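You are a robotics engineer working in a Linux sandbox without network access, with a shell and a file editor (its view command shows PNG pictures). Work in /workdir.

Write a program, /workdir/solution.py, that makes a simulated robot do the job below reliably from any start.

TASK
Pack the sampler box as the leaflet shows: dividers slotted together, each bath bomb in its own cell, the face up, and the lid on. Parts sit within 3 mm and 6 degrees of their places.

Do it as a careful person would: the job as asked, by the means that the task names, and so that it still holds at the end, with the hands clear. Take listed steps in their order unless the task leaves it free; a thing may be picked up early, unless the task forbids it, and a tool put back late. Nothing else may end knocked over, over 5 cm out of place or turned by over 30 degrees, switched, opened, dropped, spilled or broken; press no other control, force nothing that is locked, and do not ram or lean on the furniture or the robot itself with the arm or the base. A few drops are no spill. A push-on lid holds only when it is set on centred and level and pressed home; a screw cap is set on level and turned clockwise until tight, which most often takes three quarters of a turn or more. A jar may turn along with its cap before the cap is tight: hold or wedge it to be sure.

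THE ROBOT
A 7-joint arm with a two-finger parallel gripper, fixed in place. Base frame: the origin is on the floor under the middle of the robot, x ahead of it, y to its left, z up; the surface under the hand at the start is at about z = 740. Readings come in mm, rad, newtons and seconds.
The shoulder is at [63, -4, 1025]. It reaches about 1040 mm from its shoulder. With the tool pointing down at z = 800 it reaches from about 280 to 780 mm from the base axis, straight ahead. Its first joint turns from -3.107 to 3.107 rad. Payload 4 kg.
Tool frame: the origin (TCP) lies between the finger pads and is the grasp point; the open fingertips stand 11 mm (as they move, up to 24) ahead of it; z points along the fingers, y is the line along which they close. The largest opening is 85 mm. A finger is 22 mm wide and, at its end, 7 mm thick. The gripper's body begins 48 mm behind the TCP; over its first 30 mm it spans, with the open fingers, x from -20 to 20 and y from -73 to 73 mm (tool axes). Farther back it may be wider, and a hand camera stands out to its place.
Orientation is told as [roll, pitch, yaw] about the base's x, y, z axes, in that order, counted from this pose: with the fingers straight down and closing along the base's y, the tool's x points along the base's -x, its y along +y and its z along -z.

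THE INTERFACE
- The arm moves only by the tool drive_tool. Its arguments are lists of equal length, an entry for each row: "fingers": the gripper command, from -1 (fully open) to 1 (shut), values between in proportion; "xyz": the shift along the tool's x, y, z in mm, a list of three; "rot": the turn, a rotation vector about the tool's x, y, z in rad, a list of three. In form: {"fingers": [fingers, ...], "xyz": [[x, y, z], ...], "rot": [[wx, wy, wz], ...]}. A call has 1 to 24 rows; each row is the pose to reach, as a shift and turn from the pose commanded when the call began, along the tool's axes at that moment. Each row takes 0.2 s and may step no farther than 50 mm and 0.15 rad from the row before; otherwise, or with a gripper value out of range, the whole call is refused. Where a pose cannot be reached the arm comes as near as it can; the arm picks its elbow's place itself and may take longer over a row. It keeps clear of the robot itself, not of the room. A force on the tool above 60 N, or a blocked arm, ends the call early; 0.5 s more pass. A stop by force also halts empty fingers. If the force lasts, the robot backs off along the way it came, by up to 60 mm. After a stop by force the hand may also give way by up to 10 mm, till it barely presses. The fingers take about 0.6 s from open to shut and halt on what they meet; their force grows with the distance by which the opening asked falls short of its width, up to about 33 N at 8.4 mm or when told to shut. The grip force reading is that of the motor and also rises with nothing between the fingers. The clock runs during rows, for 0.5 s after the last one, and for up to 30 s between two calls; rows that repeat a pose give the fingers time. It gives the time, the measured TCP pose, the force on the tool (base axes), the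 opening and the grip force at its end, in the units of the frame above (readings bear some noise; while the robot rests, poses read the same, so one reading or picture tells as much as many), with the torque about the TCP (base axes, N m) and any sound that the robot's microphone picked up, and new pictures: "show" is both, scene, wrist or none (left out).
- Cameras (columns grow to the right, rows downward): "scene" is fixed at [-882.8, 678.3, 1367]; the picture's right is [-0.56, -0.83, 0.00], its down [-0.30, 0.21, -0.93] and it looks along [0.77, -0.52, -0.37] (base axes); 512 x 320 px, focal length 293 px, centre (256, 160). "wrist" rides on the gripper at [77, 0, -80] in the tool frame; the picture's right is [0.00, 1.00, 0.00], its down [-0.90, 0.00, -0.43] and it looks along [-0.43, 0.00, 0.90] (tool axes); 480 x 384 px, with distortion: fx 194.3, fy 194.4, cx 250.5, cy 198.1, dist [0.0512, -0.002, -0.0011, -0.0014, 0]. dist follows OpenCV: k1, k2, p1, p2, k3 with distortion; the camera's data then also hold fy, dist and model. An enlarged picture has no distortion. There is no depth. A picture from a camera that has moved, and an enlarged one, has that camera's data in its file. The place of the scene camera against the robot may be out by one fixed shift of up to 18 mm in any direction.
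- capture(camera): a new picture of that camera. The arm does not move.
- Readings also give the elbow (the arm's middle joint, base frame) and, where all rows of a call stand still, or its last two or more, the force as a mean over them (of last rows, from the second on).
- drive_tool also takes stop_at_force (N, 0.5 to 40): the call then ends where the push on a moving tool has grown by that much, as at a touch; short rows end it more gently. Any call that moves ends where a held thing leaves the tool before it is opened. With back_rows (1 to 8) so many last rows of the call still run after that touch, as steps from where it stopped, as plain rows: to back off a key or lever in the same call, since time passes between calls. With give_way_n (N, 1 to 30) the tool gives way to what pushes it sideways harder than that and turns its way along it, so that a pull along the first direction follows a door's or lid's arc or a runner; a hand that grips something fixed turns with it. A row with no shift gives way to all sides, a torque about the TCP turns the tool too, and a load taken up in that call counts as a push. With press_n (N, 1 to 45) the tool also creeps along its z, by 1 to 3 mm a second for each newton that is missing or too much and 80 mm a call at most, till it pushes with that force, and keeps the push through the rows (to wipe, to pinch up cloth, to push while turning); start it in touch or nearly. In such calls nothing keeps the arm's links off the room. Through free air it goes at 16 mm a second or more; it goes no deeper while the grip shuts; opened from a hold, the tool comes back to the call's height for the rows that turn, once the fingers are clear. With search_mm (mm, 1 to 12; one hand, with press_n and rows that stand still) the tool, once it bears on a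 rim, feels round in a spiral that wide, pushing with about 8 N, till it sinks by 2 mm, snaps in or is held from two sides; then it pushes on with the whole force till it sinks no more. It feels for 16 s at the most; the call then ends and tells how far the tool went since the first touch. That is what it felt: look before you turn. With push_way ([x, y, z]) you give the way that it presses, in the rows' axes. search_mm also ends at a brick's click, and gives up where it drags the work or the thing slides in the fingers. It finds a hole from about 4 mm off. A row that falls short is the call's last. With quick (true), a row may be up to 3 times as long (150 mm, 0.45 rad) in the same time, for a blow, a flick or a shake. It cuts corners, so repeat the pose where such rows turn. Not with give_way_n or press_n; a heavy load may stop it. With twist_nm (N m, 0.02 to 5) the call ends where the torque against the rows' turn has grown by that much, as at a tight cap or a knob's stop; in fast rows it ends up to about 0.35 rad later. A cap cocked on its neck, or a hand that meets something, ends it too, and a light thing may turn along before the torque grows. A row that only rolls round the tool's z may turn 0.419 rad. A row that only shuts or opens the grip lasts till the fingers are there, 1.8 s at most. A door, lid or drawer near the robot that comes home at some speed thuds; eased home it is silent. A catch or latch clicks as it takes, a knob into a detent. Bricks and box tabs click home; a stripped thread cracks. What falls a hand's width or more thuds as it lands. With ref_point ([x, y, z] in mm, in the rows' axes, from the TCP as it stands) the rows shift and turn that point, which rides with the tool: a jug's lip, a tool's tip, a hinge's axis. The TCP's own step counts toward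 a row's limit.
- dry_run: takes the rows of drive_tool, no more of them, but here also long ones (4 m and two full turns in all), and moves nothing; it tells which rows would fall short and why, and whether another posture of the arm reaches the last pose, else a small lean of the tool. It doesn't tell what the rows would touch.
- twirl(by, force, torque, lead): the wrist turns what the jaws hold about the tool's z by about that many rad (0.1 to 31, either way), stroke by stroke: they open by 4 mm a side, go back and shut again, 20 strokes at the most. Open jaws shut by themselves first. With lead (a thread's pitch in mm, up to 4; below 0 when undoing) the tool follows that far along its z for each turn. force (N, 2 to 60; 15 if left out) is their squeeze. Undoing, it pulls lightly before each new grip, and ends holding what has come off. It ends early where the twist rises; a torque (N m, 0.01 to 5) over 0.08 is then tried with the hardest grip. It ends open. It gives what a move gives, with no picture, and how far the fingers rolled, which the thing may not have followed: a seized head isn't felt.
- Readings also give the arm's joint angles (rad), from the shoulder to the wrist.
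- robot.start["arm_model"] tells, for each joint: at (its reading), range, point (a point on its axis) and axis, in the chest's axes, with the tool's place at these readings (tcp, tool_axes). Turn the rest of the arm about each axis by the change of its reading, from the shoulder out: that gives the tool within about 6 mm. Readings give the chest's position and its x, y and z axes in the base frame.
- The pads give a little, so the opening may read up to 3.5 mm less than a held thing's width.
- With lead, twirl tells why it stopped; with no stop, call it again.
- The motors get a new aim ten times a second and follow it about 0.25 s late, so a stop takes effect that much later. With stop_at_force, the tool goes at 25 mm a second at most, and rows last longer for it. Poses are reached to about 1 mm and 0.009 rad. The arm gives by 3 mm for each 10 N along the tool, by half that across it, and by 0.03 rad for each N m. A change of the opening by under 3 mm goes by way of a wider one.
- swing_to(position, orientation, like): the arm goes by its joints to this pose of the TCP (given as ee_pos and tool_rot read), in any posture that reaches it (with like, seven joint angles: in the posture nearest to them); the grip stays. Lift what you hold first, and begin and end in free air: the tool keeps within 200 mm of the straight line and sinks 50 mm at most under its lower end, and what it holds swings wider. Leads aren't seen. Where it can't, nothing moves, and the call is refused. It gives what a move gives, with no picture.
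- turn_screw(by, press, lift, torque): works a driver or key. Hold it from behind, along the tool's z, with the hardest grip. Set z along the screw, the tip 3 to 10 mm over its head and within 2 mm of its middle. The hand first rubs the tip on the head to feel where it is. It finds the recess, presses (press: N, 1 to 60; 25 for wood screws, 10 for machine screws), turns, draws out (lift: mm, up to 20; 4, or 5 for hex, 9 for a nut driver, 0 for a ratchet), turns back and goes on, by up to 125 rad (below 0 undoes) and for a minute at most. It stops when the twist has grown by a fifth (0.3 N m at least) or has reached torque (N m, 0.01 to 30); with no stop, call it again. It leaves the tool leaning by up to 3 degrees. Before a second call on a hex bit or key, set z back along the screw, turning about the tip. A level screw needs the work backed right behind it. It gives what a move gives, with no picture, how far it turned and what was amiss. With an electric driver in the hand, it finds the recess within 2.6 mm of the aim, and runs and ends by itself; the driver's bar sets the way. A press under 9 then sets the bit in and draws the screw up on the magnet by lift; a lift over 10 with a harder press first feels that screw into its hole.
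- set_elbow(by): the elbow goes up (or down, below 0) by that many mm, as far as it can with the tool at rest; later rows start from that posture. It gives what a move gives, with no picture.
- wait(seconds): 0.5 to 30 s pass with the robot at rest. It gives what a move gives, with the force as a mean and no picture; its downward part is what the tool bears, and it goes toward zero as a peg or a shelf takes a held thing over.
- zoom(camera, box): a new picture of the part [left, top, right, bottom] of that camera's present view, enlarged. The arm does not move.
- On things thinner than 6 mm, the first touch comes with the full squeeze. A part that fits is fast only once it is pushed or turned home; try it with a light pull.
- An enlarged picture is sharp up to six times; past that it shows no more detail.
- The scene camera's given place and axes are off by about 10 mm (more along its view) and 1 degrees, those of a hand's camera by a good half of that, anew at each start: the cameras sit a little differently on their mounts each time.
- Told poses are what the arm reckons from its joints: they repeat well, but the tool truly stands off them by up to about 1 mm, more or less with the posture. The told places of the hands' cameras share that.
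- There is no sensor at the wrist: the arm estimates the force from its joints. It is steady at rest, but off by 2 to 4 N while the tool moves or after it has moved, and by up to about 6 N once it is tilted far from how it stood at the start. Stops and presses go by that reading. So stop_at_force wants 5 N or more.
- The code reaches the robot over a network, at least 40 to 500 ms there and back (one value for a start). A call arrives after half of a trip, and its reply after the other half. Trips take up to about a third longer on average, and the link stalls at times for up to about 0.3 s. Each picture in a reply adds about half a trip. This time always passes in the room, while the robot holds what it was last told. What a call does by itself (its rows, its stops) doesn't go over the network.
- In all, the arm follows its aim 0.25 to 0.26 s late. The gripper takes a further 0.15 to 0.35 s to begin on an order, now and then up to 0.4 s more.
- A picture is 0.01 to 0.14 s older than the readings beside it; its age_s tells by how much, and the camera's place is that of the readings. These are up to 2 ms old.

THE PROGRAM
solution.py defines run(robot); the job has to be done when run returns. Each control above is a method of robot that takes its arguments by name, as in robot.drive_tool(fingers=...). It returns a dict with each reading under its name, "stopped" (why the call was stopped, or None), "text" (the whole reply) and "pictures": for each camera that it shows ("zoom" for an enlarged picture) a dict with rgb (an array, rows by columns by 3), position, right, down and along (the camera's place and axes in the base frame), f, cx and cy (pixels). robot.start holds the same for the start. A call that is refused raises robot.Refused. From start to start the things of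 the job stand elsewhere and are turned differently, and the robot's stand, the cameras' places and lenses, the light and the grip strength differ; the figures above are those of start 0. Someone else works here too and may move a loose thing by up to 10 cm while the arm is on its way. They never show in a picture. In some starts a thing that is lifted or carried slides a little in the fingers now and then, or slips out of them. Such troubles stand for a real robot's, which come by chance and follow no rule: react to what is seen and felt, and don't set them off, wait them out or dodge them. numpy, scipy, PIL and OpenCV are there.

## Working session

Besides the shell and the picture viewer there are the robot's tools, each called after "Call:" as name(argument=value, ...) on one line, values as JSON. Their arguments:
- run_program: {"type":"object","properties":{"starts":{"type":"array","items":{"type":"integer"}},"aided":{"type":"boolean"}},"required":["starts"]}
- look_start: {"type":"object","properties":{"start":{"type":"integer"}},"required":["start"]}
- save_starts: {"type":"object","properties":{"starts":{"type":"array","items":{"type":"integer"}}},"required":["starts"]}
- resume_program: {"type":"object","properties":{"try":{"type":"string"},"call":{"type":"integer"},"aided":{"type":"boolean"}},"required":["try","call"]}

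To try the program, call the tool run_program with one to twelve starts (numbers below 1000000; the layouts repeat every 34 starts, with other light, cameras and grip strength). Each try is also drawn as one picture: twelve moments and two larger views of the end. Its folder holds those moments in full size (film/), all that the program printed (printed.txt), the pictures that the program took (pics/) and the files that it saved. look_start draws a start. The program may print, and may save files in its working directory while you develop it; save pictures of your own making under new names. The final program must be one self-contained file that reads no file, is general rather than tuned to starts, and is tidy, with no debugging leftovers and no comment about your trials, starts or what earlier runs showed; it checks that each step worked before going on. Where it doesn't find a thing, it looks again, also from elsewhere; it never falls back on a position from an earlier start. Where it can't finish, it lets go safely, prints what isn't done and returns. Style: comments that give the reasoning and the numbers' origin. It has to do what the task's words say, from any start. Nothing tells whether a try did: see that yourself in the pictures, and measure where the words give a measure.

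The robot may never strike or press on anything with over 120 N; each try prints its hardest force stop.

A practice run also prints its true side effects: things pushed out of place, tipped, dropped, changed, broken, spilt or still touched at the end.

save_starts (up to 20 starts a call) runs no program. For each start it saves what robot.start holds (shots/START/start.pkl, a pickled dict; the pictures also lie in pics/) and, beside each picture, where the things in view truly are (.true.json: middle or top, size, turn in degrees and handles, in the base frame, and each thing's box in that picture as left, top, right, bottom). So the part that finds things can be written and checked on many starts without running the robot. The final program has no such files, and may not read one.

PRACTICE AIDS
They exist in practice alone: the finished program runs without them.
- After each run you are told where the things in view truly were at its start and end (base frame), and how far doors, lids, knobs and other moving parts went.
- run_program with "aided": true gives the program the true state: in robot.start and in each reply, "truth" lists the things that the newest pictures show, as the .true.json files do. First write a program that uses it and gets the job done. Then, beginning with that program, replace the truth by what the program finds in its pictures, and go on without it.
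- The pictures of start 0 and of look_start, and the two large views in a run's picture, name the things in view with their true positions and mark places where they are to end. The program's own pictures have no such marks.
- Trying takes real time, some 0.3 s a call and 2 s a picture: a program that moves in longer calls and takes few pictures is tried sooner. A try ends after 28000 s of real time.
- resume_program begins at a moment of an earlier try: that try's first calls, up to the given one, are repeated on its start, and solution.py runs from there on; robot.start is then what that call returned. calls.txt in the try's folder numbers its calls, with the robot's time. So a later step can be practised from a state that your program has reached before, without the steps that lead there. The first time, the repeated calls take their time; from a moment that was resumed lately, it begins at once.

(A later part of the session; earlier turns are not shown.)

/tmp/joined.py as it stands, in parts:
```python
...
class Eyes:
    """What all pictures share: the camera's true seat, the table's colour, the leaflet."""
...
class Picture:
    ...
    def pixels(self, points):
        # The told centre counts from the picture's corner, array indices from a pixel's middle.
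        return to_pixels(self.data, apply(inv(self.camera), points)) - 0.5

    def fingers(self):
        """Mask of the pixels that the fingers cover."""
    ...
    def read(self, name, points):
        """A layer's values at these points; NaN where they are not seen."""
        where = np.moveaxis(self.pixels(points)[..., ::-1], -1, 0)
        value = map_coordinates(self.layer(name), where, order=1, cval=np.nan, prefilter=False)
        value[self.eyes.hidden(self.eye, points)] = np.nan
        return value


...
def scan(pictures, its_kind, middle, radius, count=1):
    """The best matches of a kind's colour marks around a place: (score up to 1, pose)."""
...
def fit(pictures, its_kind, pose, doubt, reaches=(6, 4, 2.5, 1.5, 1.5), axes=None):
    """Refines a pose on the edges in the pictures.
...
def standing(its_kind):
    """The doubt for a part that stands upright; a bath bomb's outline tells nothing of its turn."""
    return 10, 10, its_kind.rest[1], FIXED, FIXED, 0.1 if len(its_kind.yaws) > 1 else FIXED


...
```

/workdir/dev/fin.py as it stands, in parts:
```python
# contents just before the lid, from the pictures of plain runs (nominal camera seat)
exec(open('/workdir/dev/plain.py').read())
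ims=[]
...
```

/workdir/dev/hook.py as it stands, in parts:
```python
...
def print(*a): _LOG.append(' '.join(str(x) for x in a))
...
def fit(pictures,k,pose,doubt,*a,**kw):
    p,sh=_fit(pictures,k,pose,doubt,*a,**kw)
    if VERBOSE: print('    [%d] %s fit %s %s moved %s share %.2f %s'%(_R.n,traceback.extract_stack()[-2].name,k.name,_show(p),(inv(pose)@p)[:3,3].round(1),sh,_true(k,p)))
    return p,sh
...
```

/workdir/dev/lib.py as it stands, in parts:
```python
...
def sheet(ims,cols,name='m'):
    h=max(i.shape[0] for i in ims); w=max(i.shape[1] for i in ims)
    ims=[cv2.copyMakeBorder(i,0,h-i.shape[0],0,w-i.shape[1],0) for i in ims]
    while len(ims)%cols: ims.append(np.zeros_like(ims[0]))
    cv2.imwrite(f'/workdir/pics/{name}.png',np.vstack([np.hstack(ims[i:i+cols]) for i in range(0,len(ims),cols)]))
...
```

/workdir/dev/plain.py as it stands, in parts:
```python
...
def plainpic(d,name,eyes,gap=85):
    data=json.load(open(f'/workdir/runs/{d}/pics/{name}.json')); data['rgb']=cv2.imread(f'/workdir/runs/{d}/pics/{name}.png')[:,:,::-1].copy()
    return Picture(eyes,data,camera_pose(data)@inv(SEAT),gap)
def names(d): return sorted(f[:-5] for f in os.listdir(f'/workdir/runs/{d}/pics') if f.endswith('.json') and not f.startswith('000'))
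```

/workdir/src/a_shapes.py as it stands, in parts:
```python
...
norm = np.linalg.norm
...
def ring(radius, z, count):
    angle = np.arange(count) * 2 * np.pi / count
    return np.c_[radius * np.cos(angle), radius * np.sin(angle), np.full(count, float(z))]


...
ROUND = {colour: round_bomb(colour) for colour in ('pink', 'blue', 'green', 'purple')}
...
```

Call:
run_program(starts=[148,149,150,151,152,153,154,155,156,157,158,159])

```text
start 148: the program ran to its end; ended at 1180 s after 653 calls; force stops 0; side effects: none; picture: runs/061_start148/film.png
truly, at the start (base frame, mm): sampler box middle [540.0, 403.0, 763.0], turned 75.0 degrees; card divider middle [614.0, 43.0, 758.0], turned -46.0 degrees; card divider middle [637.0, 66.0, 758.0], turned -46.0 degrees; card divider middle [661.0, 89.0, 758.0], turned -46.0 degrees; card divider middle [685.0, 112.0, 758.0], turned -46.0 degrees; mini bath bomb middle [353.0, 344.0, 758.0], turned -59.0 degrees; mini bath bomb middle [469.0, 229.0, 758.0], turned 84.0 degrees; sampler lid middle [774.0, 197.0, 765.0], turned -46.0 degrees; divider pan middle [720.0, 145.0, 747.0], turned -46.0 degrees
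truly, at the end (base frame, mm): sampler box middle [537.0, 407.0, 763.0], turned 75.0 degrees; sampler lid middle [537.0, 407.0, 789.0], turned -15.0 degrees; bath bomb pan middle [296.0, 558.0, 745.0], turned -45.0 degrees; sampler leaflet middle [758.0, 531.0, 873.0], turned -41.0 degrees; divider pan middle [719.0, 144.0, 747.0], turned -46.0 degrees; hexagon mould plunger middle [450.0, 559.0, 546.0], turned -25.0 degrees; mould board middle [607.0, 480.0, 523.0], turned -45.0 degrees; round mould plunger middle [686.0, 322.0, 546.0], turned -45.0 degrees
teal divider: it slipped out of the fingers
pink bath bomb: it slipped out of the fingers
pink bath bomb: the hand finds no room for it
pink bath bomb: the hand finds no room for it
pink bath bomb: the hand finds no room for it
pink bath bomb: the hand finds no room for it
pink bath bomb: the fingers met something on the way to it
pink bath bomb: the fingers met something on the way to it
pink bath bomb: the fingers met something on the way to it
pink bath bomb: it slipped out of the fingers
blue bath bomb: it slipped out of the fingers
The box is packed.

start 149: the program ran to its end; ended at 683 s after 393 calls; force stops 0; side effects: none; picture: runs/061_start149/film.png
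truly, at the start (base frame, mm): sampler box middle [618.0, 279.0, 763.0], turned -45.0 degrees; card divider middle [729.0, -69.0, 758.0], turned -43.0 degrees; card divider middle [752.0, -45.0, 758.0], turned -43.0 degrees; card divider middle [774.0, -20.0, 758.0], turned -43.0 degrees; card divider middle [797.0, 4.0, 758.0], turned -43.0 degrees; mini bath bomb middle [707.0, 371.0, 758.0], turned 113.0 degrees; mini bath bomb middle [457.0, 219.0, 758.0], turned 83.0 degrees; mini bath bomb middle [196.0, 512.0, 758.0], turned -158.0 degrees; mini bath bomb middle [496.0, 521.0, 762.0], turned 125.0 degrees; mini face bath bomb middle [443.0, 402.0, 755.0], turned 140.0 degrees; mini bath bomb middle [249.0, 369.0, 758.0], turned 82.0 degrees; mini bath bomb middle [569.0, 124.0, 758.0], turned 41.0 degrees; mini bath bomb middle [285.0, 453.0, 762.0], turned -128.0 degrees; mini bath bomb middle [415.0, 575.0, 762.0], turned 30.0 degrees; sampler lid middle [881.0, 93.0, 765.0], turned -43.0 degrees; divider pan middle [830.0, 39.0, 747.0], turned -43.0 degrees
truly, at the end (base frame, mm): sampler box middle [621.0, 281.0, 763.0], turned -46.0 degrees; sampler lid middle [622.0, 280.0, 789.0], turned -46.0 degrees; bath bomb pan middle [398.0, 456.0, 745.0], turned -46.0 degrees; sampler leaflet middle [862.0, 439.0, 873.0], turned -45.0 degrees; divider pan middle [830.0, 39.0, 747.0], turned -43.0 degrees
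purple bath bomb: it slipped out of the fingers
blue bath bomb: it slid in the fingers
The box is packed.

start 150: the program ran to its end; ended at 742 s after 399 calls; force stops 0; side effects: none; picture: runs/061_start150/film.png
truly, at the start (base frame, mm): sampler box middle [541.0, 342.0, 763.0], turned 127.0 degrees; card divider middle [637.0, 27.0, 758.0], turned -44.0 degrees; card divider middle [661.0, 51.0, 758.0], turned -44.0 degrees; card divider middle [684.0, 74.0, 758.0], turned -44.0 degrees; card divider middle [707.0, 98.0, 758.0], turned -44.0 degrees; mini bath bomb middle [490.0, 693.0, 758.0], turned -161.0 degrees; mini bath bomb middle [194.0, 586.0, 759.0], turned 36.0 degrees; mini bath bomb middle [384.0, 260.0, 758.0], turned -173.0 degrees; mini bath bomb middle [296.0, 387.0, 762.0], turned 154.0 degrees; mini face bath bomb middle [296.0, 598.0, 755.0], turned 121.0 degrees; mini bath bomb middle [206.0, 405.0, 758.0], turned 142.0 degrees; mini bath bomb middle [462.0, 532.0, 762.0], turned 47.0 degrees; mini bath bomb middle [320.0, 518.0, 762.0], turned 7.0 degrees; mini bath bomb middle [108.0, 531.0, 758.0], turned 102.0 degrees; sampler lid middle [793.0, 186.0, 765.0], turned -44.0 degrees; bath bomb pan middle [332.0, 523.0, 745.0], turned -45.0 degrees
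truly, at the end (base frame, mm): sampler box middle [546.0, 342.0, 763.0], turned 127.0 degrees; sampler lid middle [547.0, 342.0, 789.0], turned -53.0 degrees; bath bomb pan middle [332.0, 522.0, 745.0], turned -45.0 degrees; sampler leaflet middle [748.0, 548.0, 873.0], turned -44.0 degrees; divider pan middle [741.0, 133.0, 747.0], turned -44.0 degrees
teal divider: it slipped out of the fingers
purple bath bomb: it slipped out of the fingers
purple bath bomb: it slipped out of the fingers
purple bath bomb: it slipped out of the fingers
The box is packed.

start 151: the program ran to its end; ended at 1387 s after 673 calls; force stops 0; side effects: none; picture: runs/061_start151/film.png
truly, at the start (base frame, mm): sampler box middle [548.0, 265.0, 763.0], turned 45.0 degrees; card divider middle [679.0, -92.0, 758.0], turned -42.0 degrees; card divider middle [701.0, -67.0, 758.0], turned -42.0 degrees; card divider middle [723.0, -42.0, 758.0], turned -42.0 degrees; mini bath bomb middle [432.0, 138.0, 758.0], turned -41.0 degrees; mini bath bomb middle [198.0, 448.0, 759.0], turned -65.0 degrees; mini bath bomb middle [364.0, 431.0, 762.0], turned 6.0 degrees; mini bath bomb middle [392.0, 193.0, 758.0], turned -29.0 degrees; mini face bath bomb middle [494.0, 622.0, 751.0], turned 22.0 degrees; mini bath bomb middle [392.0, 529.0, 762.0], turned -109.0 degrees; mini bath bomb middle [226.0, 328.0, 759.0], turned -128.0 degrees; mini bath bomb middle [235.0, 543.0, 758.0], turned -172.0 degrees; mini bath bomb middle [486.0, 411.0, 762.0], turned 120.0 degrees; sampler lid middle [826.0, 74.0, 765.0], turned -42.0 degrees; bath bomb pan middle [367.0, 416.0, 745.0], turned -45.0 degrees; red air hose middle [276.0, 701.0, 751.0]
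truly, at the end (base frame, mm): sampler box middle [547.0, 270.0, 763.0], turned 44.0 degrees; card divider middle [527.0, 290.0, 758.0], turned 44.0 degrees; card divider middle [567.0, 249.0, 758.0], turned 44.0 degrees; card divider middle [567.0, 289.0, 758.0], turned -47.0 degrees; card divider middle [526.0, 250.0, 758.0], turned -45.0 degrees; mini bath bomb middle [627.0, 267.0, 762.0], turned 27.0 degrees; mini bath bomb middle [198.0, 448.0, 759.0], turned -65.0 degrees; mini bath bomb middle [546.0, 190.0, 762.0], turned 47.0 degrees; mini bath bomb middle [506.0, 230.0, 762.0], turned -15.0 degrees; mini face bath bomb middle [547.0, 271.0, 755.0], turned -18.0 degrees; mini bath bomb middle [587.0, 310.0, 762.0], turned -125.0 degrees; mini bath bomb middle [548.0, 350.0, 762.0], turned -54.0 degrees; mini bath bomb middle [507.0, 310.0, 762.0], turned 96.0 degrees; mini bath bomb middle [468.0, 271.0, 762.0], turned -166.0 degrees; sampler lid middle [826.0, 74.0, 765.0], turned -42.0 degrees; bath bomb pan middle [367.0, 416.0, 745.0], turned -45.0 degrees
green bath bomb: it does not lie as it was seen
blue bath bomb: it was not found
blue bath bomb: it was not found
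blue bath bomb: it was not found
blue bath bomb: it was not found
blue bath bomb: it was not found
blue bath bomb: it was not found
blue bath bomb: it was not found
pink bath bomb: it slipped out of the fingers
blue bath bomb: it was not found
blue bath bomb: it was not found
blue bath bomb: it was not found
blue bath bomb: it was not found
blue bath bomb: it was not found
blue bath bomb: it was not found
blue bath bomb: it was not found
blue bath bomb: it was not found
blue bath bomb: it was not found
blue bath bomb: it was not found
blue bath bomb: it was not found
blue bath bomb: it was not found
Not done: blue bath bomb, lid

start 152: the program ran to its end; ended at 594 s after 360 calls; force stops 0; side effects: none; picture: runs/061_start152/film.png
truly, at the start (base frame, mm): sampler box middle [676.0, 311.0, 763.0], turned -40.0 degrees; card divider middle [733.0, 5.0, 758.0], turned -45.0 degrees; card divider middle [757.0, 28.0, 758.0], turned -45.0 degrees; card divider middle [780.0, 52.0, 758.0], turned -45.0 degrees; card divider middle [803.0, 75.0, 758.0], turned -45.0 degrees; mini bath bomb middle [523.0, 197.0, 758.0], turned -99.0 degrees; mini bath bomb middle [320.0, 432.0, 762.0], turned 163.0 degrees; mini bath bomb middle [287.0, 621.0, 758.0], turned -56.0 degrees; mini bath bomb middle [484.0, 532.0, 762.0], turned 53.0 degrees; mini face bath bomb middle [228.0, 510.0, 751.0], turned 148.0 degrees; mini bath bomb middle [535.0, 619.0, 759.0], turned -45.0 degrees; mini bath bomb middle [494.0, 274.0, 758.0], turned 165.0 degrees; mini bath bomb middle [457.0, 403.0, 762.0], turned -73.0 degrees; mini bath bomb middle [407.0, 461.0, 762.0], turned -164.0 degrees; sampler lid middle [890.0, 162.0, 765.0], turned -45.0 degrees
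truly, at the end (base frame, mm): sampler box middle [681.0, 317.0, 763.0], turned -40.0 degrees; sampler lid middle [682.0, 317.0, 789.0], turned -40.0 degrees; bath bomb pan middle [438.0, 487.0, 745.0], turned -45.0 degrees; sampler leaflet middle [881.0, 482.0, 873.0], turned -44.0 degrees; divider pan middle [839.0, 110.0, 747.0], turned -45.0 degrees
The box is packed.

start 153: the program ran to its end; ended at 708 s after 368 calls; force stops 0; side effects: none; picture: runs/061_start153/film.png
truly, at the start (base frame, mm): sampler box middle [598.0, 407.0, 763.0], turned -52.0 degrees; card divider middle [678.0, 117.0, 758.0], turned -47.0 degrees; card divider middle [702.0, 140.0, 758.0], turned -47.0 degrees; card divider middle [726.0, 163.0, 758.0], turned -47.0 degrees; card divider middle [750.0, 185.0, 758.0], turned -47.0 degrees; mini bath bomb middle [421.0, 367.0, 758.0], turned -99.0 degrees; mini bath bomb middle [325.0, 492.0, 762.0], turned -98.0 degrees; mini bath bomb middle [450.0, 466.0, 758.0], turned 41.0 degrees; mini bath bomb middle [271.0, 773.0, 758.0], turned -59.0 degrees; mini face bath bomb middle [368.0, 407.0, 751.0], turned -55.0 degrees; mini bath bomb middle [500.0, 822.0, 758.0], turned 74.0 degrees; mini bath bomb middle [549.0, 242.0, 758.0], turned -34.0 degrees; mini bath bomb middle [380.0, 599.0, 762.0], turned -39.0 degrees; mini bath bomb middle [198.0, 737.0, 758.0], turned 121.0 degrees; sampler lid middle [839.0, 270.0, 765.0], turned -47.0 degrees
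truly, at the end (base frame, mm): sampler box middle [606.0, 409.0, 763.0], turned -54.0 degrees; sampler lid middle [606.0, 410.0, 789.0], turned -54.0 degrees; divider pan middle [786.0, 220.0, 747.0], turned -47.0 degrees; bath bomb pan middle [367.0, 629.0, 745.0], turned -45.0 degrees; sampler leaflet middle [732.0, 676.0, 873.0], turned -41.0 degrees
face bath bomb: it does not lie as it was seen
The box is packed.

start 154: the program ran to its end; ended at 767 s after 393 calls; force stops 0; side effects: none; picture: runs/061_start154/film.png
truly, at the start (base frame, mm): sampler box middle [426.0, 230.0, 763.0], turned -6.0 degrees; card divider middle [543.0, -25.0, 758.0], turned -47.0 degrees; card divider middle [567.0, -3.0, 758.0], turned -47.0 degrees; card divider middle [591.0, 20.0, 758.0], turned -47.0 degrees; card divider middle [615.0, 43.0, 758.0], turned -47.0 degrees; mini bath bomb middle [297.0, 441.0, 762.0], turned 125.0 degrees; mini bath bomb middle [73.0, 562.0, 758.0], turned -57.0 degrees; mini bath bomb middle [151.0, 582.0, 758.0], turned 125.0 degrees; mini bath bomb middle [283.0, 324.0, 762.0], turned 19.0 degrees; mini face bath bomb middle [289.0, 578.0, 755.0], turned 170.0 degrees; mini bath bomb middle [185.0, 359.0, 762.0], turned -56.0 degrees; mini bath bomb middle [141.0, 421.0, 762.0], turned -10.0 degrees; mini bath bomb middle [378.0, 459.0, 762.0], turned -125.0 degrees; mini bath bomb middle [521.0, 399.0, 758.0], turned 43.0 degrees; sampler lid middle [704.0, 127.0, 765.0], turned -47.0 degrees; bath bomb pan middle [261.0, 452.0, 745.0], turned -45.0 degrees
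truly, at the end (base frame, mm): sampler box middle [491.0, 283.0, 763.0], turned -6.0 degrees; sampler lid middle [492.0, 284.0, 789.0], turned -6.0 degrees; divider pan middle [650.0, 76.0, 747.0], turned -47.0 degrees; bath bomb pan middle [261.0, 452.0, 745.0], turned -45.0 degrees; sampler leaflet middle [680.0, 464.0, 873.0], turned -43.0 degrees
getting the bearings: the box is not where it was seen
purple bath bomb: it slid in the fingers
The box is packed.

start 155: the program ran to its end; ended at 616 s after 343 calls; force stops 0; side effects: none; picture: runs/061_start155/film.png
truly, at the start (base frame, mm): sampler box middle [410.0, 259.0, 763.0], turned -50.0 degrees; card divider middle [616.0, 6.0, 758.0], turned -42.0 degrees; card divider middle [638.0, 31.0, 758.0], turned -42.0 degrees; card divider middle [660.0, 56.0, 758.0], turned -42.0 degrees; card divider middle [682.0, 80.0, 758.0], turned -42.0 degrees; mini bath bomb middle [351.0, 432.0, 762.0], turned -45.0 degrees; mini bath bomb middle [283.0, 325.0, 762.0], turned 132.0 degrees; mini bath bomb middle [113.0, 570.0, 758.0], turned -55.0 degrees; mini bath bomb middle [194.0, 349.0, 758.0], turned -89.0 degrees; mini face bath bomb middle [168.0, 649.0, 751.0], turned -66.0 degrees; mini bath bomb middle [387.0, 559.0, 762.0], turned -152.0 degrees; mini bath bomb middle [475.0, 448.0, 758.0], turned -118.0 degrees; mini bath bomb middle [558.0, 379.0, 761.0], turned 97.0 degrees; mini bath bomb middle [283.0, 410.0, 762.0], turned 40.0 degrees; sampler lid middle [764.0, 172.0, 765.0], turned -42.0 degrees; bath bomb pan middle [296.0, 487.0, 745.0], turned -45.0 degrees
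truly, at the end (base frame, mm): sampler box middle [411.0, 257.0, 763.0], turned -51.0 degrees; sampler lid middle [411.0, 257.0, 789.0], turned -51.0 degrees; bath bomb pan middle [296.0, 487.0, 745.0], turned -45.0 degrees; sampler leaflet middle [698.0, 466.0, 873.0], turned 47.0 degrees; divider pan middle [714.0, 117.0, 747.0], turned -42.0 degrees
The box is packed.

start 156: the program ran to its end; ended at 644 s after 367 calls; force stops 0; side effects: none; picture: runs/061_start156/film.png
truly, at the start (base frame, mm): sampler box middle [680.0, 275.0, 763.0], turned -138.0 degrees; card divider middle [745.0, -86.0, 758.0], turned -45.0 degrees; card divider middle [768.0, -63.0, 758.0], turned -45.0 degrees; card divider middle [792.0, -40.0, 758.0], turned -45.0 degrees; card divider middle [815.0, -16.0, 758.0], turned -45.0 degrees; mini bath bomb middle [464.0, 145.0, 758.0], turned -137.0 degrees; mini bath bomb middle [307.0, 382.0, 762.0], turned 132.0 degrees; mini bath bomb middle [304.0, 564.0, 758.0], turned 40.0 degrees; mini bath bomb middle [334.0, 255.0, 758.0], turned 113.0 degrees; mini face bath bomb middle [514.0, 226.0, 751.0], turned -58.0 degrees; mini bath bomb middle [505.0, 415.0, 762.0], turned -19.0 degrees; mini bath bomb middle [581.0, 105.0, 758.0], turned 161.0 degrees; mini bath bomb middle [409.0, 397.0, 762.0], turned 69.0 degrees; mini bath bomb middle [460.0, 327.0, 762.0], turned -105.0 degrees; sampler lid middle [903.0, 70.0, 765.0], turned -45.0 degrees
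truly, at the end (base frame, mm): sampler box middle [677.0, 273.0, 763.0], turned -139.0 degrees; sampler lid middle [677.0, 274.0, 789.0], turned -49.0 degrees; bath bomb pan middle [444.0, 424.0, 745.0], turned -44.0 degrees; sampler leaflet middle [875.0, 432.0, 873.0], turned -48.0 degrees; divider pan middle [849.0, 17.0, 747.0], turned -45.0 degrees
gold divider: it slipped out of the fingers
pink bath bomb: it slipped out of the fingers
pink bath bomb: it does not lie as it was seen
The box is packed.

start 157: the program ran to its end; ended at 748 s after 393 calls; force stops 0; side effects: none; picture: runs/061_start157/film.png
truly, at the start (base frame, mm): sampler box middle [623.0, 267.0, 763.0], turned -130.0 degrees; card divider middle [667.0, -81.0, 758.0], turned -45.0 degrees; card divider middle [691.0, -58.0, 758.0], turned -45.0 degrees; card divider middle [714.0, -34.0, 758.0], turned -45.0 degrees; card divider middle [737.0, -11.0, 758.0], turned -45.0 degrees; mini bath bomb middle [456.0, 119.0, 758.0], turned -79.0 degrees; mini bath bomb middle [182.0, 363.0, 758.0], turned -70.0 degrees; mini bath bomb middle [233.0, 579.0, 758.0], turned 152.0 degrees; mini bath bomb middle [474.0, 561.0, 758.0], turned 31.0 degrees; mini face bath bomb middle [406.0, 640.0, 751.0], turned -69.0 degrees; mini bath bomb middle [404.0, 177.0, 758.0], turned -103.0 degrees; mini bath bomb middle [148.0, 449.0, 758.0], turned -163.0 degrees; mini bath bomb middle [441.0, 466.0, 762.0], turned 86.0 degrees; mini bath bomb middle [330.0, 511.0, 762.0], turned -108.0 degrees; sampler lid middle [823.0, 77.0, 765.0], turned -45.0 degrees; divider pan middle [771.0, 24.0, 747.0], turned -45.0 degrees
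truly, at the end (base frame, mm): sampler box middle [627.0, 263.0, 763.0], turned -129.0 degrees; sampler lid middle [628.0, 263.0, 789.0], turned -39.0 degrees; sampler leaflet middle [776.0, 452.0, 873.0], turned -44.0 degrees; bath bomb pan middle [367.0, 416.0, 745.0], turned -45.0 degrees; divider pan middle [771.0, 24.0, 747.0], turned -45.0 degrees
teal divider: it slipped out of the fingers
green bath bomb: it slipped out of the fingers
pink bath bomb: it slipped out of the fingers
purple bath bomb: it slid in the fingers
The box is packed.

start 158: the program ran to its end; ended at 585 s after 347 calls; force stops 0; side effects: none; picture: runs/061_start158/film.png
truly, at the start (base frame, mm): sampler box middle [520.0, 307.0, 763.0], turned 101.0 degrees; card divider middle [592.0, 5.0, 758.0], turned -45.0 degrees; card divider middle [615.0, 28.0, 758.0], turned -45.0 degrees; card divider middle [639.0, 52.0, 758.0], turned -45.0 degrees; mini bath bomb middle [457.0, 114.0, 758.0], turned 30.0 degrees; mini bath bomb middle [80.0, 604.0, 758.0], turned -16.0 degrees; mini bath bomb middle [177.0, 478.0, 762.0], turned -72.0 degrees; mini bath bomb middle [426.0, 667.0, 758.0], turned -53.0 degrees; mini face bath bomb middle [79.0, 504.0, 751.0], turned -144.0 degrees; mini bath bomb middle [201.0, 619.0, 758.0], turned 115.0 degrees; mini bath bomb middle [306.0, 270.0, 758.0], turned 174.0 degrees; mini bath bomb middle [297.0, 590.0, 762.0], turned 2.0 degrees; mini bath bomb middle [428.0, 535.0, 762.0], turned 14.0 degrees; sampler lid middle [749.0, 162.0, 765.0], turned -45.0 degrees; bath bomb pan middle [296.0, 487.0, 745.0], turned -45.0 degrees
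truly, at the end (base frame, mm): sampler box middle [521.0, 309.0, 763.0], turned 102.0 degrees; sampler lid middle [521.0, 309.0, 789.0], turned 12.0 degrees; divider pan middle [697.0, 110.0, 747.0], turned -45.0 degrees; bath bomb pan middle [296.0, 487.0, 745.0], turned -45.0 degrees; sampler leaflet middle [686.0, 537.0, 873.0], turned -44.0 degrees
The box is packed.

start 159: the program ran to its end; ended at 582 s after 362 calls; force stops 0; side effects: none; picture: runs/061_start159/film.png
truly, at the start (base frame, mm): sampler box middle [544.0, 262.0, 763.0], turned -137.0 degrees; card divider middle [569.0, -53.0, 758.0], turned -49.0 degrees; card divider middle [593.0, -31.0, 758.0], turned -49.0 degrees; card divider middle [618.0, -9.0, 758.0], turned -49.0 degrees; card divider middle [643.0, 13.0, 758.0], turned -49.0 degrees; mini bath bomb middle [428.0, 127.0, 758.0], turned -162.0 degrees; mini bath bomb middle [253.0, 457.0, 762.0], turned -107.0 degrees; mini bath bomb middle [323.0, 514.0, 762.0], turned 35.0 degrees; mini bath bomb middle [479.0, 406.0, 758.0], turned 78.0 degrees; mini face bath bomb middle [207.0, 381.0, 755.0], turned -151.0 degrees; mini bath bomb middle [109.0, 554.0, 758.0], turned -22.0 degrees; mini bath bomb middle [460.0, 489.0, 758.0], turned 51.0 degrees; mini bath bomb middle [378.0, 459.0, 762.0], turned -125.0 degrees; mini bath bomb middle [425.0, 587.0, 758.0], turned 165.0 degrees; sampler lid middle [735.0, 94.0, 765.0], turned -49.0 degrees; divider pan middle [679.0, 44.0, 747.0], turned -49.0 degrees
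truly, at the end (base frame, mm): sampler box middle [549.0, 268.0, 763.0], turned -138.0 degrees; sampler lid middle [550.0, 269.0, 789.0], turned -48.0 degrees; sampler leaflet middle [705.0, 452.0, 873.0], turned -44.0 degrees; bath bomb pan middle [261.0, 452.0, 745.0], turned -45.0 degrees; divider pan middle [682.0, 47.0, 747.0], turned -48.0 degrees
The box is packed.
```

```bash
cd /workdir && cat dev/plain.py && python3 - <<'E'
exec(open('/workdir/dev/plain.py').read())
d='061_start151'
eyes=Eyes(); N=sorted(names(d),key=lambda n:int(n.split('_')[0]))
P0=[plainpic(d,n,eyes) for n in N if 'wrist' in n][:5]
eyes.neutral=np.median(np.vstack([p.chroma[(p.light > 0.85) & ~p.fingers()] for p in P0]), 0)
print(eyes.neutral)
T=np.array([198,448,759.]); ims=[]
for n in N:
    if 'scene' in n: continue
    p=plainpic(d,n,eyes)
    u=p.pixels(T); h,w=p.light.shape
    if not(20<u[0]<w-20 and 20<u[1]<h-20): continue
    dist=norm(p.eye-T)
    s,pose=scan([p],ROUND['blue'],np.array([198,448,742.]),24)[0]
    pose2,sh=fit([p],ROUND['blue'],pose,standing(ROUND['blue']))
    print(n,'f',p.data['f'],'dist %.0f score %.2f'%(dist,s),pose[:2,3].round(),'share %.2f'%sh, 'blue %.2f'%np.nanmean(p.read('blue',T+ring(10,0,8))))
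    if len(ims)<20:
        r=int(60*p.data['f']/dist); im=cv2.getRectSubPix(p.data['rgb'][:,:,::-1].copy(),(2*r,2*r),tuple(map(float,u)))
        im=cv2.resize(im,(280,280),interpolation=cv2.INTER_CUBIC); cv2.putText(im,n+' %.2f'%s,(4,14),0,.5,(0,0,255),1); ims.append(im)
sheet(ims,5)
E
```

```text
# pictures of a plain (hookless) run
exec(open('/workdir/dev/lib.py').read())
import json
def plainpic(d,name,eyes,gap=85):
    data=json.load(open(f'/workdir/runs/{d}/pics/{name}.json')); data['rgb']=cv2.imread(f'/workdir/runs/{d}/pics/{name}.png')[:,:,::-1].copy()
    return Picture(eyes,data,camera_pose(data)@inv(SEAT),gap)
def names(d): return sorted(f[:-5] for f in os.listdir(f'/workdir/runs/{d}/pics') if f.endswith('.json') and not f.startswith('000'))
[0.00440318 0.00033695]
005_wrist f 194.3 dist 708 score 0.05 [207. 460.] share 0.00 blue nan
007_wrist f 194.3 dist 668 score 0.00 [174. 424.] share 0.00 blue nan
010_wrist f 194.3 dist 524 score 0.46 [198. 457.] share 0.61 blue 0.36
012_wrist f 194.3 dist 510 score 0.54 [198. 454.] share 0.61 blue 0.44
015_wrist f 194.3 dist 482 score 0.29 [189. 454.] share 0.45 blue 0.01
147_wrist f 194.3 dist 339 score 0.48 [204. 457.] share 0.93 blue 0.14
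207_wrist f 194.3 dist 759 score 0.00 [174. 424.] share 0.00 blue nan
212_wrist f 194.3 dist 562 score 0.37 [201. 454.] share 0.42 blue 0.37
214_wrist f 194.3 dist 531 score 0.50 [198. 457.] share 0.53 blue 0.35
216_wrist f 194.3 dist 472 score 0.28 [198. 454.] share 0.47 blue 0.02
223_wrist f 194.3 dist 657 score 0.47 [204. 448.] share 0.58 blue 0.42
225_wrist f 194.3 dist 614 score 0.00 [174. 424.] share 0.00 blue nan
227_wrist f 194.3 dist 493 score 0.36 [198. 457.] share 0.58 blue 0.23
229_wrist f 194.3 dist 504 score 0.57 [195. 454.] share 0.53 blue 0.59
231_wrist f 194.3 dist 504 score 0.44 [186. 451.] share 0.50 blue 0.08
238_wrist f 194.3 dist 707 score 0.08 [207. 463.] share 0.00 blue nan
240_wrist f 194.3 dist 667 score 0.00 [174. 424.] share 0.00 blue nan
242_wrist f 194.3 dist 523 score 0.31 [201. 451.] share 0.41 blue 0.21
244_wrist f 194.3 dist 509 score 0.50 [198. 454.] share 0.50 blue 0.36
246_wrist f 194.3 dist 482 score 0.43 [189. 451.] share 0.50 blue 0.10
253_wrist f 194.3 dist 759 score 0.00 [174. 424.] share 0.00 blue nan
257_wrist f 194.3 dist 562 score 0.37 [204. 451.] share 0.48 blue 0.16
259_wrist f 194.3 dist 531 score 0.52 [198. 457.] share 0.48 blue 0.41
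261_wrist f 194.3 dist 471 score 0.30 [189. 454.] share 0.50 blue 0.05
267_wrist f 194.3 dist 656 score 0.46 [204. 448.] share 0.55 blue 0.40
269_wrist f 194.3 dist 614 score 0.00 [174. 424.] share 0.00 blue nan
271_wrist f 194.3 dist 493 score 0.36 [198. 457.] share 0.39 blue 0.20
273_wrist f 194.3 dist 504 score 0.56 [192. 457.] share 0.66 blue 0.57
275_wrist f 194.3 dist 505 score 0.35 [186. 451.] share 0.42 blue 0.03
282_wrist f 194.3 dist 707 score 0.07 [207. 457.] share 0.00 blue nan
284_wrist f 194.3 dist 670 score 0.00 [174. 424.] share 0.00 blue nan
286_wrist f 194.3 dist 522 score 0.32 [201. 451.] share 0.39 blue 0.18
288_wrist f 194.3 dist 511 score 0.57 [195. 457.] share 0.68 blue 0.51
290_wrist f 194.3 dist 481 score 0.40 [186. 451.] share 0.58 blue 0.10
297_wrist f 194.3 dist 758 score 0.00 [174. 424.] share 0.00 blue nan
301_wrist f 194.3 dist 563 score 0.33 [201. 448.] share 0.44 blue 0.14
303_wrist f 194.3 dist 530 score 0.47 [198. 457.] share 0.39 blue 0.30
305_wrist f 194.3 dist 471 score 0.36 [189. 454.] share 0.50 blue 0.14
312_wrist f 194.3 dist 657 score 0.43 [204. 448.] share 0.52 blue 0.37
314_wrist f 194.3 dist 615 score 0.00 [174. 424.] share 0.00 blue nan
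316_wrist f 194.3 dist 492 score 0.36 [198. 457.] share 0.47 blue 0.24
318_wrist f 194.3 dist 505 score 0.50 [195. 457.] share 0.42 blue 0.43
320_wrist f 194.3 dist 505 score 0.40 [186. 451.] share 0.53 blue 0.07
327_wrist f 194.3 dist 707 score 0.06 [204. 463.] share 0.00 blue nan
329_wrist f 194.3 dist 668 score 0.00 [174. 424.] share 0.00 blue nan
331_wrist f 194.3 dist 523 score 0.45 [198. 457.] share 0.61 blue 0.38
333_wrist f 194.3 dist 509 score 0.45 [195. 457.] share 0.42 blue 0.22
335_wrist f 194.3 dist 482 score 0.28 [186. 451.] share 0.53 blue 0.01
342_wrist f 194.3 dist 759 score 0.00 [174. 424.] share 0.00 blue nan
346_wrist f 194.3 dist 563 score 0.37 [204. 451.] share 0.48 blue 0.37
348_wrist f 194.3 dist 531 score 0.51 [198. 457.] share 0.57 blue 0.33
350_wrist f 194.3 dist 471 score 0.36 [189. 451.] share 0.56 blue 0.13
461_wrist f 194.3 dist 513 score 0.00 [174. 424.] share 0.00 blue nan
502_wrist f 194.3 dist 657 score 0.50 [204. 448.] share 0.81 blue 0.49
504_wrist f 194.3 dist 614 score 0.00 [174. 424.] share 0.00 blue nan
506_wrist f 194.3 dist 492 score 0.33 [198. 457.] share 0.42 blue 0.19
508_wrist f 194.3 dist 503 score 0.50 [195. 457.] share 0.45 blue 0.43
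510_wrist f 194.3 dist 505 score 0.37 [186. 451.] share 0.45 blue 0.02
516_wrist f 194.3 dist 708 score 0.02 [222. 445.] share 0.00 blue nan
518_wrist f 194.3 dist 668 score 0.00 [174. 424.] share 0.00 blue nan
520_wrist f 194.3 dist 524 score 0.34 [201. 454.] share 0.39 blue 0.18
522_wrist f 194.3 dist 508 score 0.53 [198. 454.] share 0.55 blue 0.41
524_wrist f 194.3 dist 481 score 0.32 [186. 451.] share 0.45 blue 0.02
532_wrist f 194.3 dist 759 score 0.00 [174. 424.] share 0.00 blue nan
536_wrist f 194.3 dist 562 score 0.33 [201. 451.] share 0.48 blue 0.33
538_wrist f 194.3 dist 531 score 0.48 [198. 457.] share 0.39 blue 0.30
540_wrist f 194.3 dist 471 score 0.28 [198. 454.] share 0.39 blue 0.01
546_wrist f 194.3 dist 657 score 0.49 [204. 448.] share 0.85 blue 0.48
548_wrist f 194.3 dist 614 score 0.00 [174. 424.] share 0.00 blue nan
550_wrist f 194.3 dist 495 score 0.32 [201. 454.] share 0.50 blue 0.19
552_wrist f 194.3 dist 505 score 0.46 [195. 457.] share 0.53 blue 0.36
554_wrist f 194.3 dist 505 score 0.48 [189. 448.] share 0.53 blue 0.13
560_wrist f 194.3 dist 707 score 0.02 [207. 469.] share 0.00 blue nan
562_wrist f 194.3 dist 670 score 0.00 [174. 424.] share 0.00 blue nan
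564_wrist f 194.3 dist 522 score 0.35 [198. 457.] share 0.43 blue 0.25
566_wrist f 194.3 dist 509 score 0.51 [198. 454.] share 0.50 blue 0.40
568_wrist f 194.3 dist 482 score 0.29 [189. 454.] share 0.47 blue 0.02
575_wrist f 194.3 dist 759 score 0.00 [174. 424.] share 0.00 blue nan
579_wrist f 194.3 dist 563 score 0.34 [201. 457.] share 0.48 blue 0.27
581_wrist f 194.3 dist 532 score 0.54 [195. 457.] share 0.69 blue 0.42
583_wrist f 194.3 dist 472 score 0.28 [198. 454.] share 0.50 blue 0.05
590_wrist f 194.3 dist 656 score 0.47 [204. 448.] share 0.46 blue 0.41
592_wrist f 194.3 dist 615 score 0.00 [174. 424.] share 0.00 blue nan
594_wrist f 194.3 dist 493 score 0.27 [198. 457.] share 0.45 blue 0.10
596_wrist f 194.3 dist 505 score 0.55 [192. 457.] share 0.63 blue 0.58
598_wrist f 194.3 dist 505 score 0.45 [186. 451.] share 0.57 blue 0.10
604_wrist f 194.3 dist 707 score 0.02 [207. 463.] share 0.00 blue nan
606_wrist f 194.3 dist 668 score 0.00 [174. 424.] share 0.00 blue nan
608_wrist f 194.3 dist 524 score 0.36 [198. 457.] share 0.52 blue 0.31
610_wrist f 194.3 dist 509 score 0.50 [198. 454.] share 0.53 blue 0.34
612_wrist f 194.3 dist 481 score 0.42 [186. 451.] share 0.55 blue 0.10
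619_wrist f 194.3 dist 758 score 0.00 [174. 424.] share 0.00 blue nan
623_wrist f 194.3 dist 561 score 0.39 [201. 451.] share 0.62 blue 0.37
625_wrist f 194.3 dist 531 score 0.48 [198. 457.] share 0.44 blue 0.32
627_wrist f 194.3 dist 471 score 0.26 [198. 454.] share 0.44 blue 0.02
633_wrist f 194.3 dist 657 score 0.47 [204. 448.] share 0.83 blue 0.43
635_wrist f 194.3 dist 614 score 0.00 [174. 424.] share 0.00 blue nan
637_wrist f 194.3 dist 493 score 0.33 [198. 457.] share 0.50 blue 0.19
639_wrist f 194.3 dist 505 score 0.57 [192. 457.] share 0.74 blue 0.61
641_wrist f 194.3 dist 505 score 0.45 [186. 448.] share 0.53 blue 0.09
647_wrist f 194.3 dist 708 score 0.02 [219. 451.] share 0.00 blue nan
650_wrist f 194.3 dist 668 score 0.00 [174. 424.] share 0.00 blue nan
652_wrist f 194.3 dist 523 score 0.31 [201. 454.] share 0.39 blue 0.16
654_wrist f 194.3 dist 509 score 0.60 [198. 454.] share 0.70 blue 0.58
656_wrist f 194.3 dist 481 score 0.47 [189. 451.] share 0.68 blue 0.14
663_wrist f 194.3 dist 758 score 0.00 [174. 424.] share 0.00 blue nan
667_wrist f 194.3 dist 562 score 0.35 [201. 457.] share 0.40 blue 0.29
669_wrist f 194.3 dist 531 score 0.57 [195. 457.] share 0.71 blue 0.48
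671_wrist f 194.3 dist 472 score 0.30 [198. 454.] share 0.47 blue 0.04
676_wrist f 194.3 dist 657 score 0.44 [204. 448.] share 0.48 blue 0.36
678_wrist f 194.3 dist 614 score 0.00 [174. 424.] share 0.00 blue nan
680_wrist f 194.3 dist 492 score 0.38 [198. 454.] share 0.50 blue 0.26
682_wrist f 194.3 dist 503 score 0.46 [195. 457.] share 0.50 blue 0.32
685_wrist f 194.3 dist 505 score 0.45 [186. 451.] share 0.55 blue 0.08
691_wrist f 194.3 dist 707 score 0.07 [207. 457.] share 0.00 blue nan
693_wrist f 194.3 dist 669 score 0.00 [174. 424.] share 0.00 blue nan
695_wrist f 194.3 dist 523 score 0.36 [198. 457.] share 0.41 blue 0.24
697_wrist f 194.3 dist 510 score 0.44 [198. 454.] share 0.53 blue 0.24
699_wrist f 194.3 dist 482 score 0.49 [189. 451.] share 0.47 blue 0.21
706_wrist f 194.3 dist 758 score 0.00 [174. 424.] share 0.00 blue nan
710_wrist f 194.3 dist 562 score 0.36 [201. 454.] share 0.56 blue 0.35
712_wrist f 194.3 dist 531 score 0.54 [195. 457.] share 0.62 blue 0.43
714_wrist f 194.3 dist 472 score 0.28 [198. 454.] share 0.44 blue 0.03
721_wrist f 194.3 dist 656 score 0.44 [204. 448.] share 0.52 blue 0.38
723_wrist f 194.3 dist 614 score 0.00 [174. 424.] share 0.00 blue nan
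725_wrist f 194.3 dist 493 score 0.38 [198. 457.] share 0.50 blue 0.24
727_wrist f 194.3 dist 506 score 0.52 [192. 457.] share 0.45 blue 0.51
729_wrist f 194.3 dist 504 score 0.41 [189. 454.] share 0.53 blue 0.05<stdin>:16: RuntimeWarning: Mean of empty slice
```

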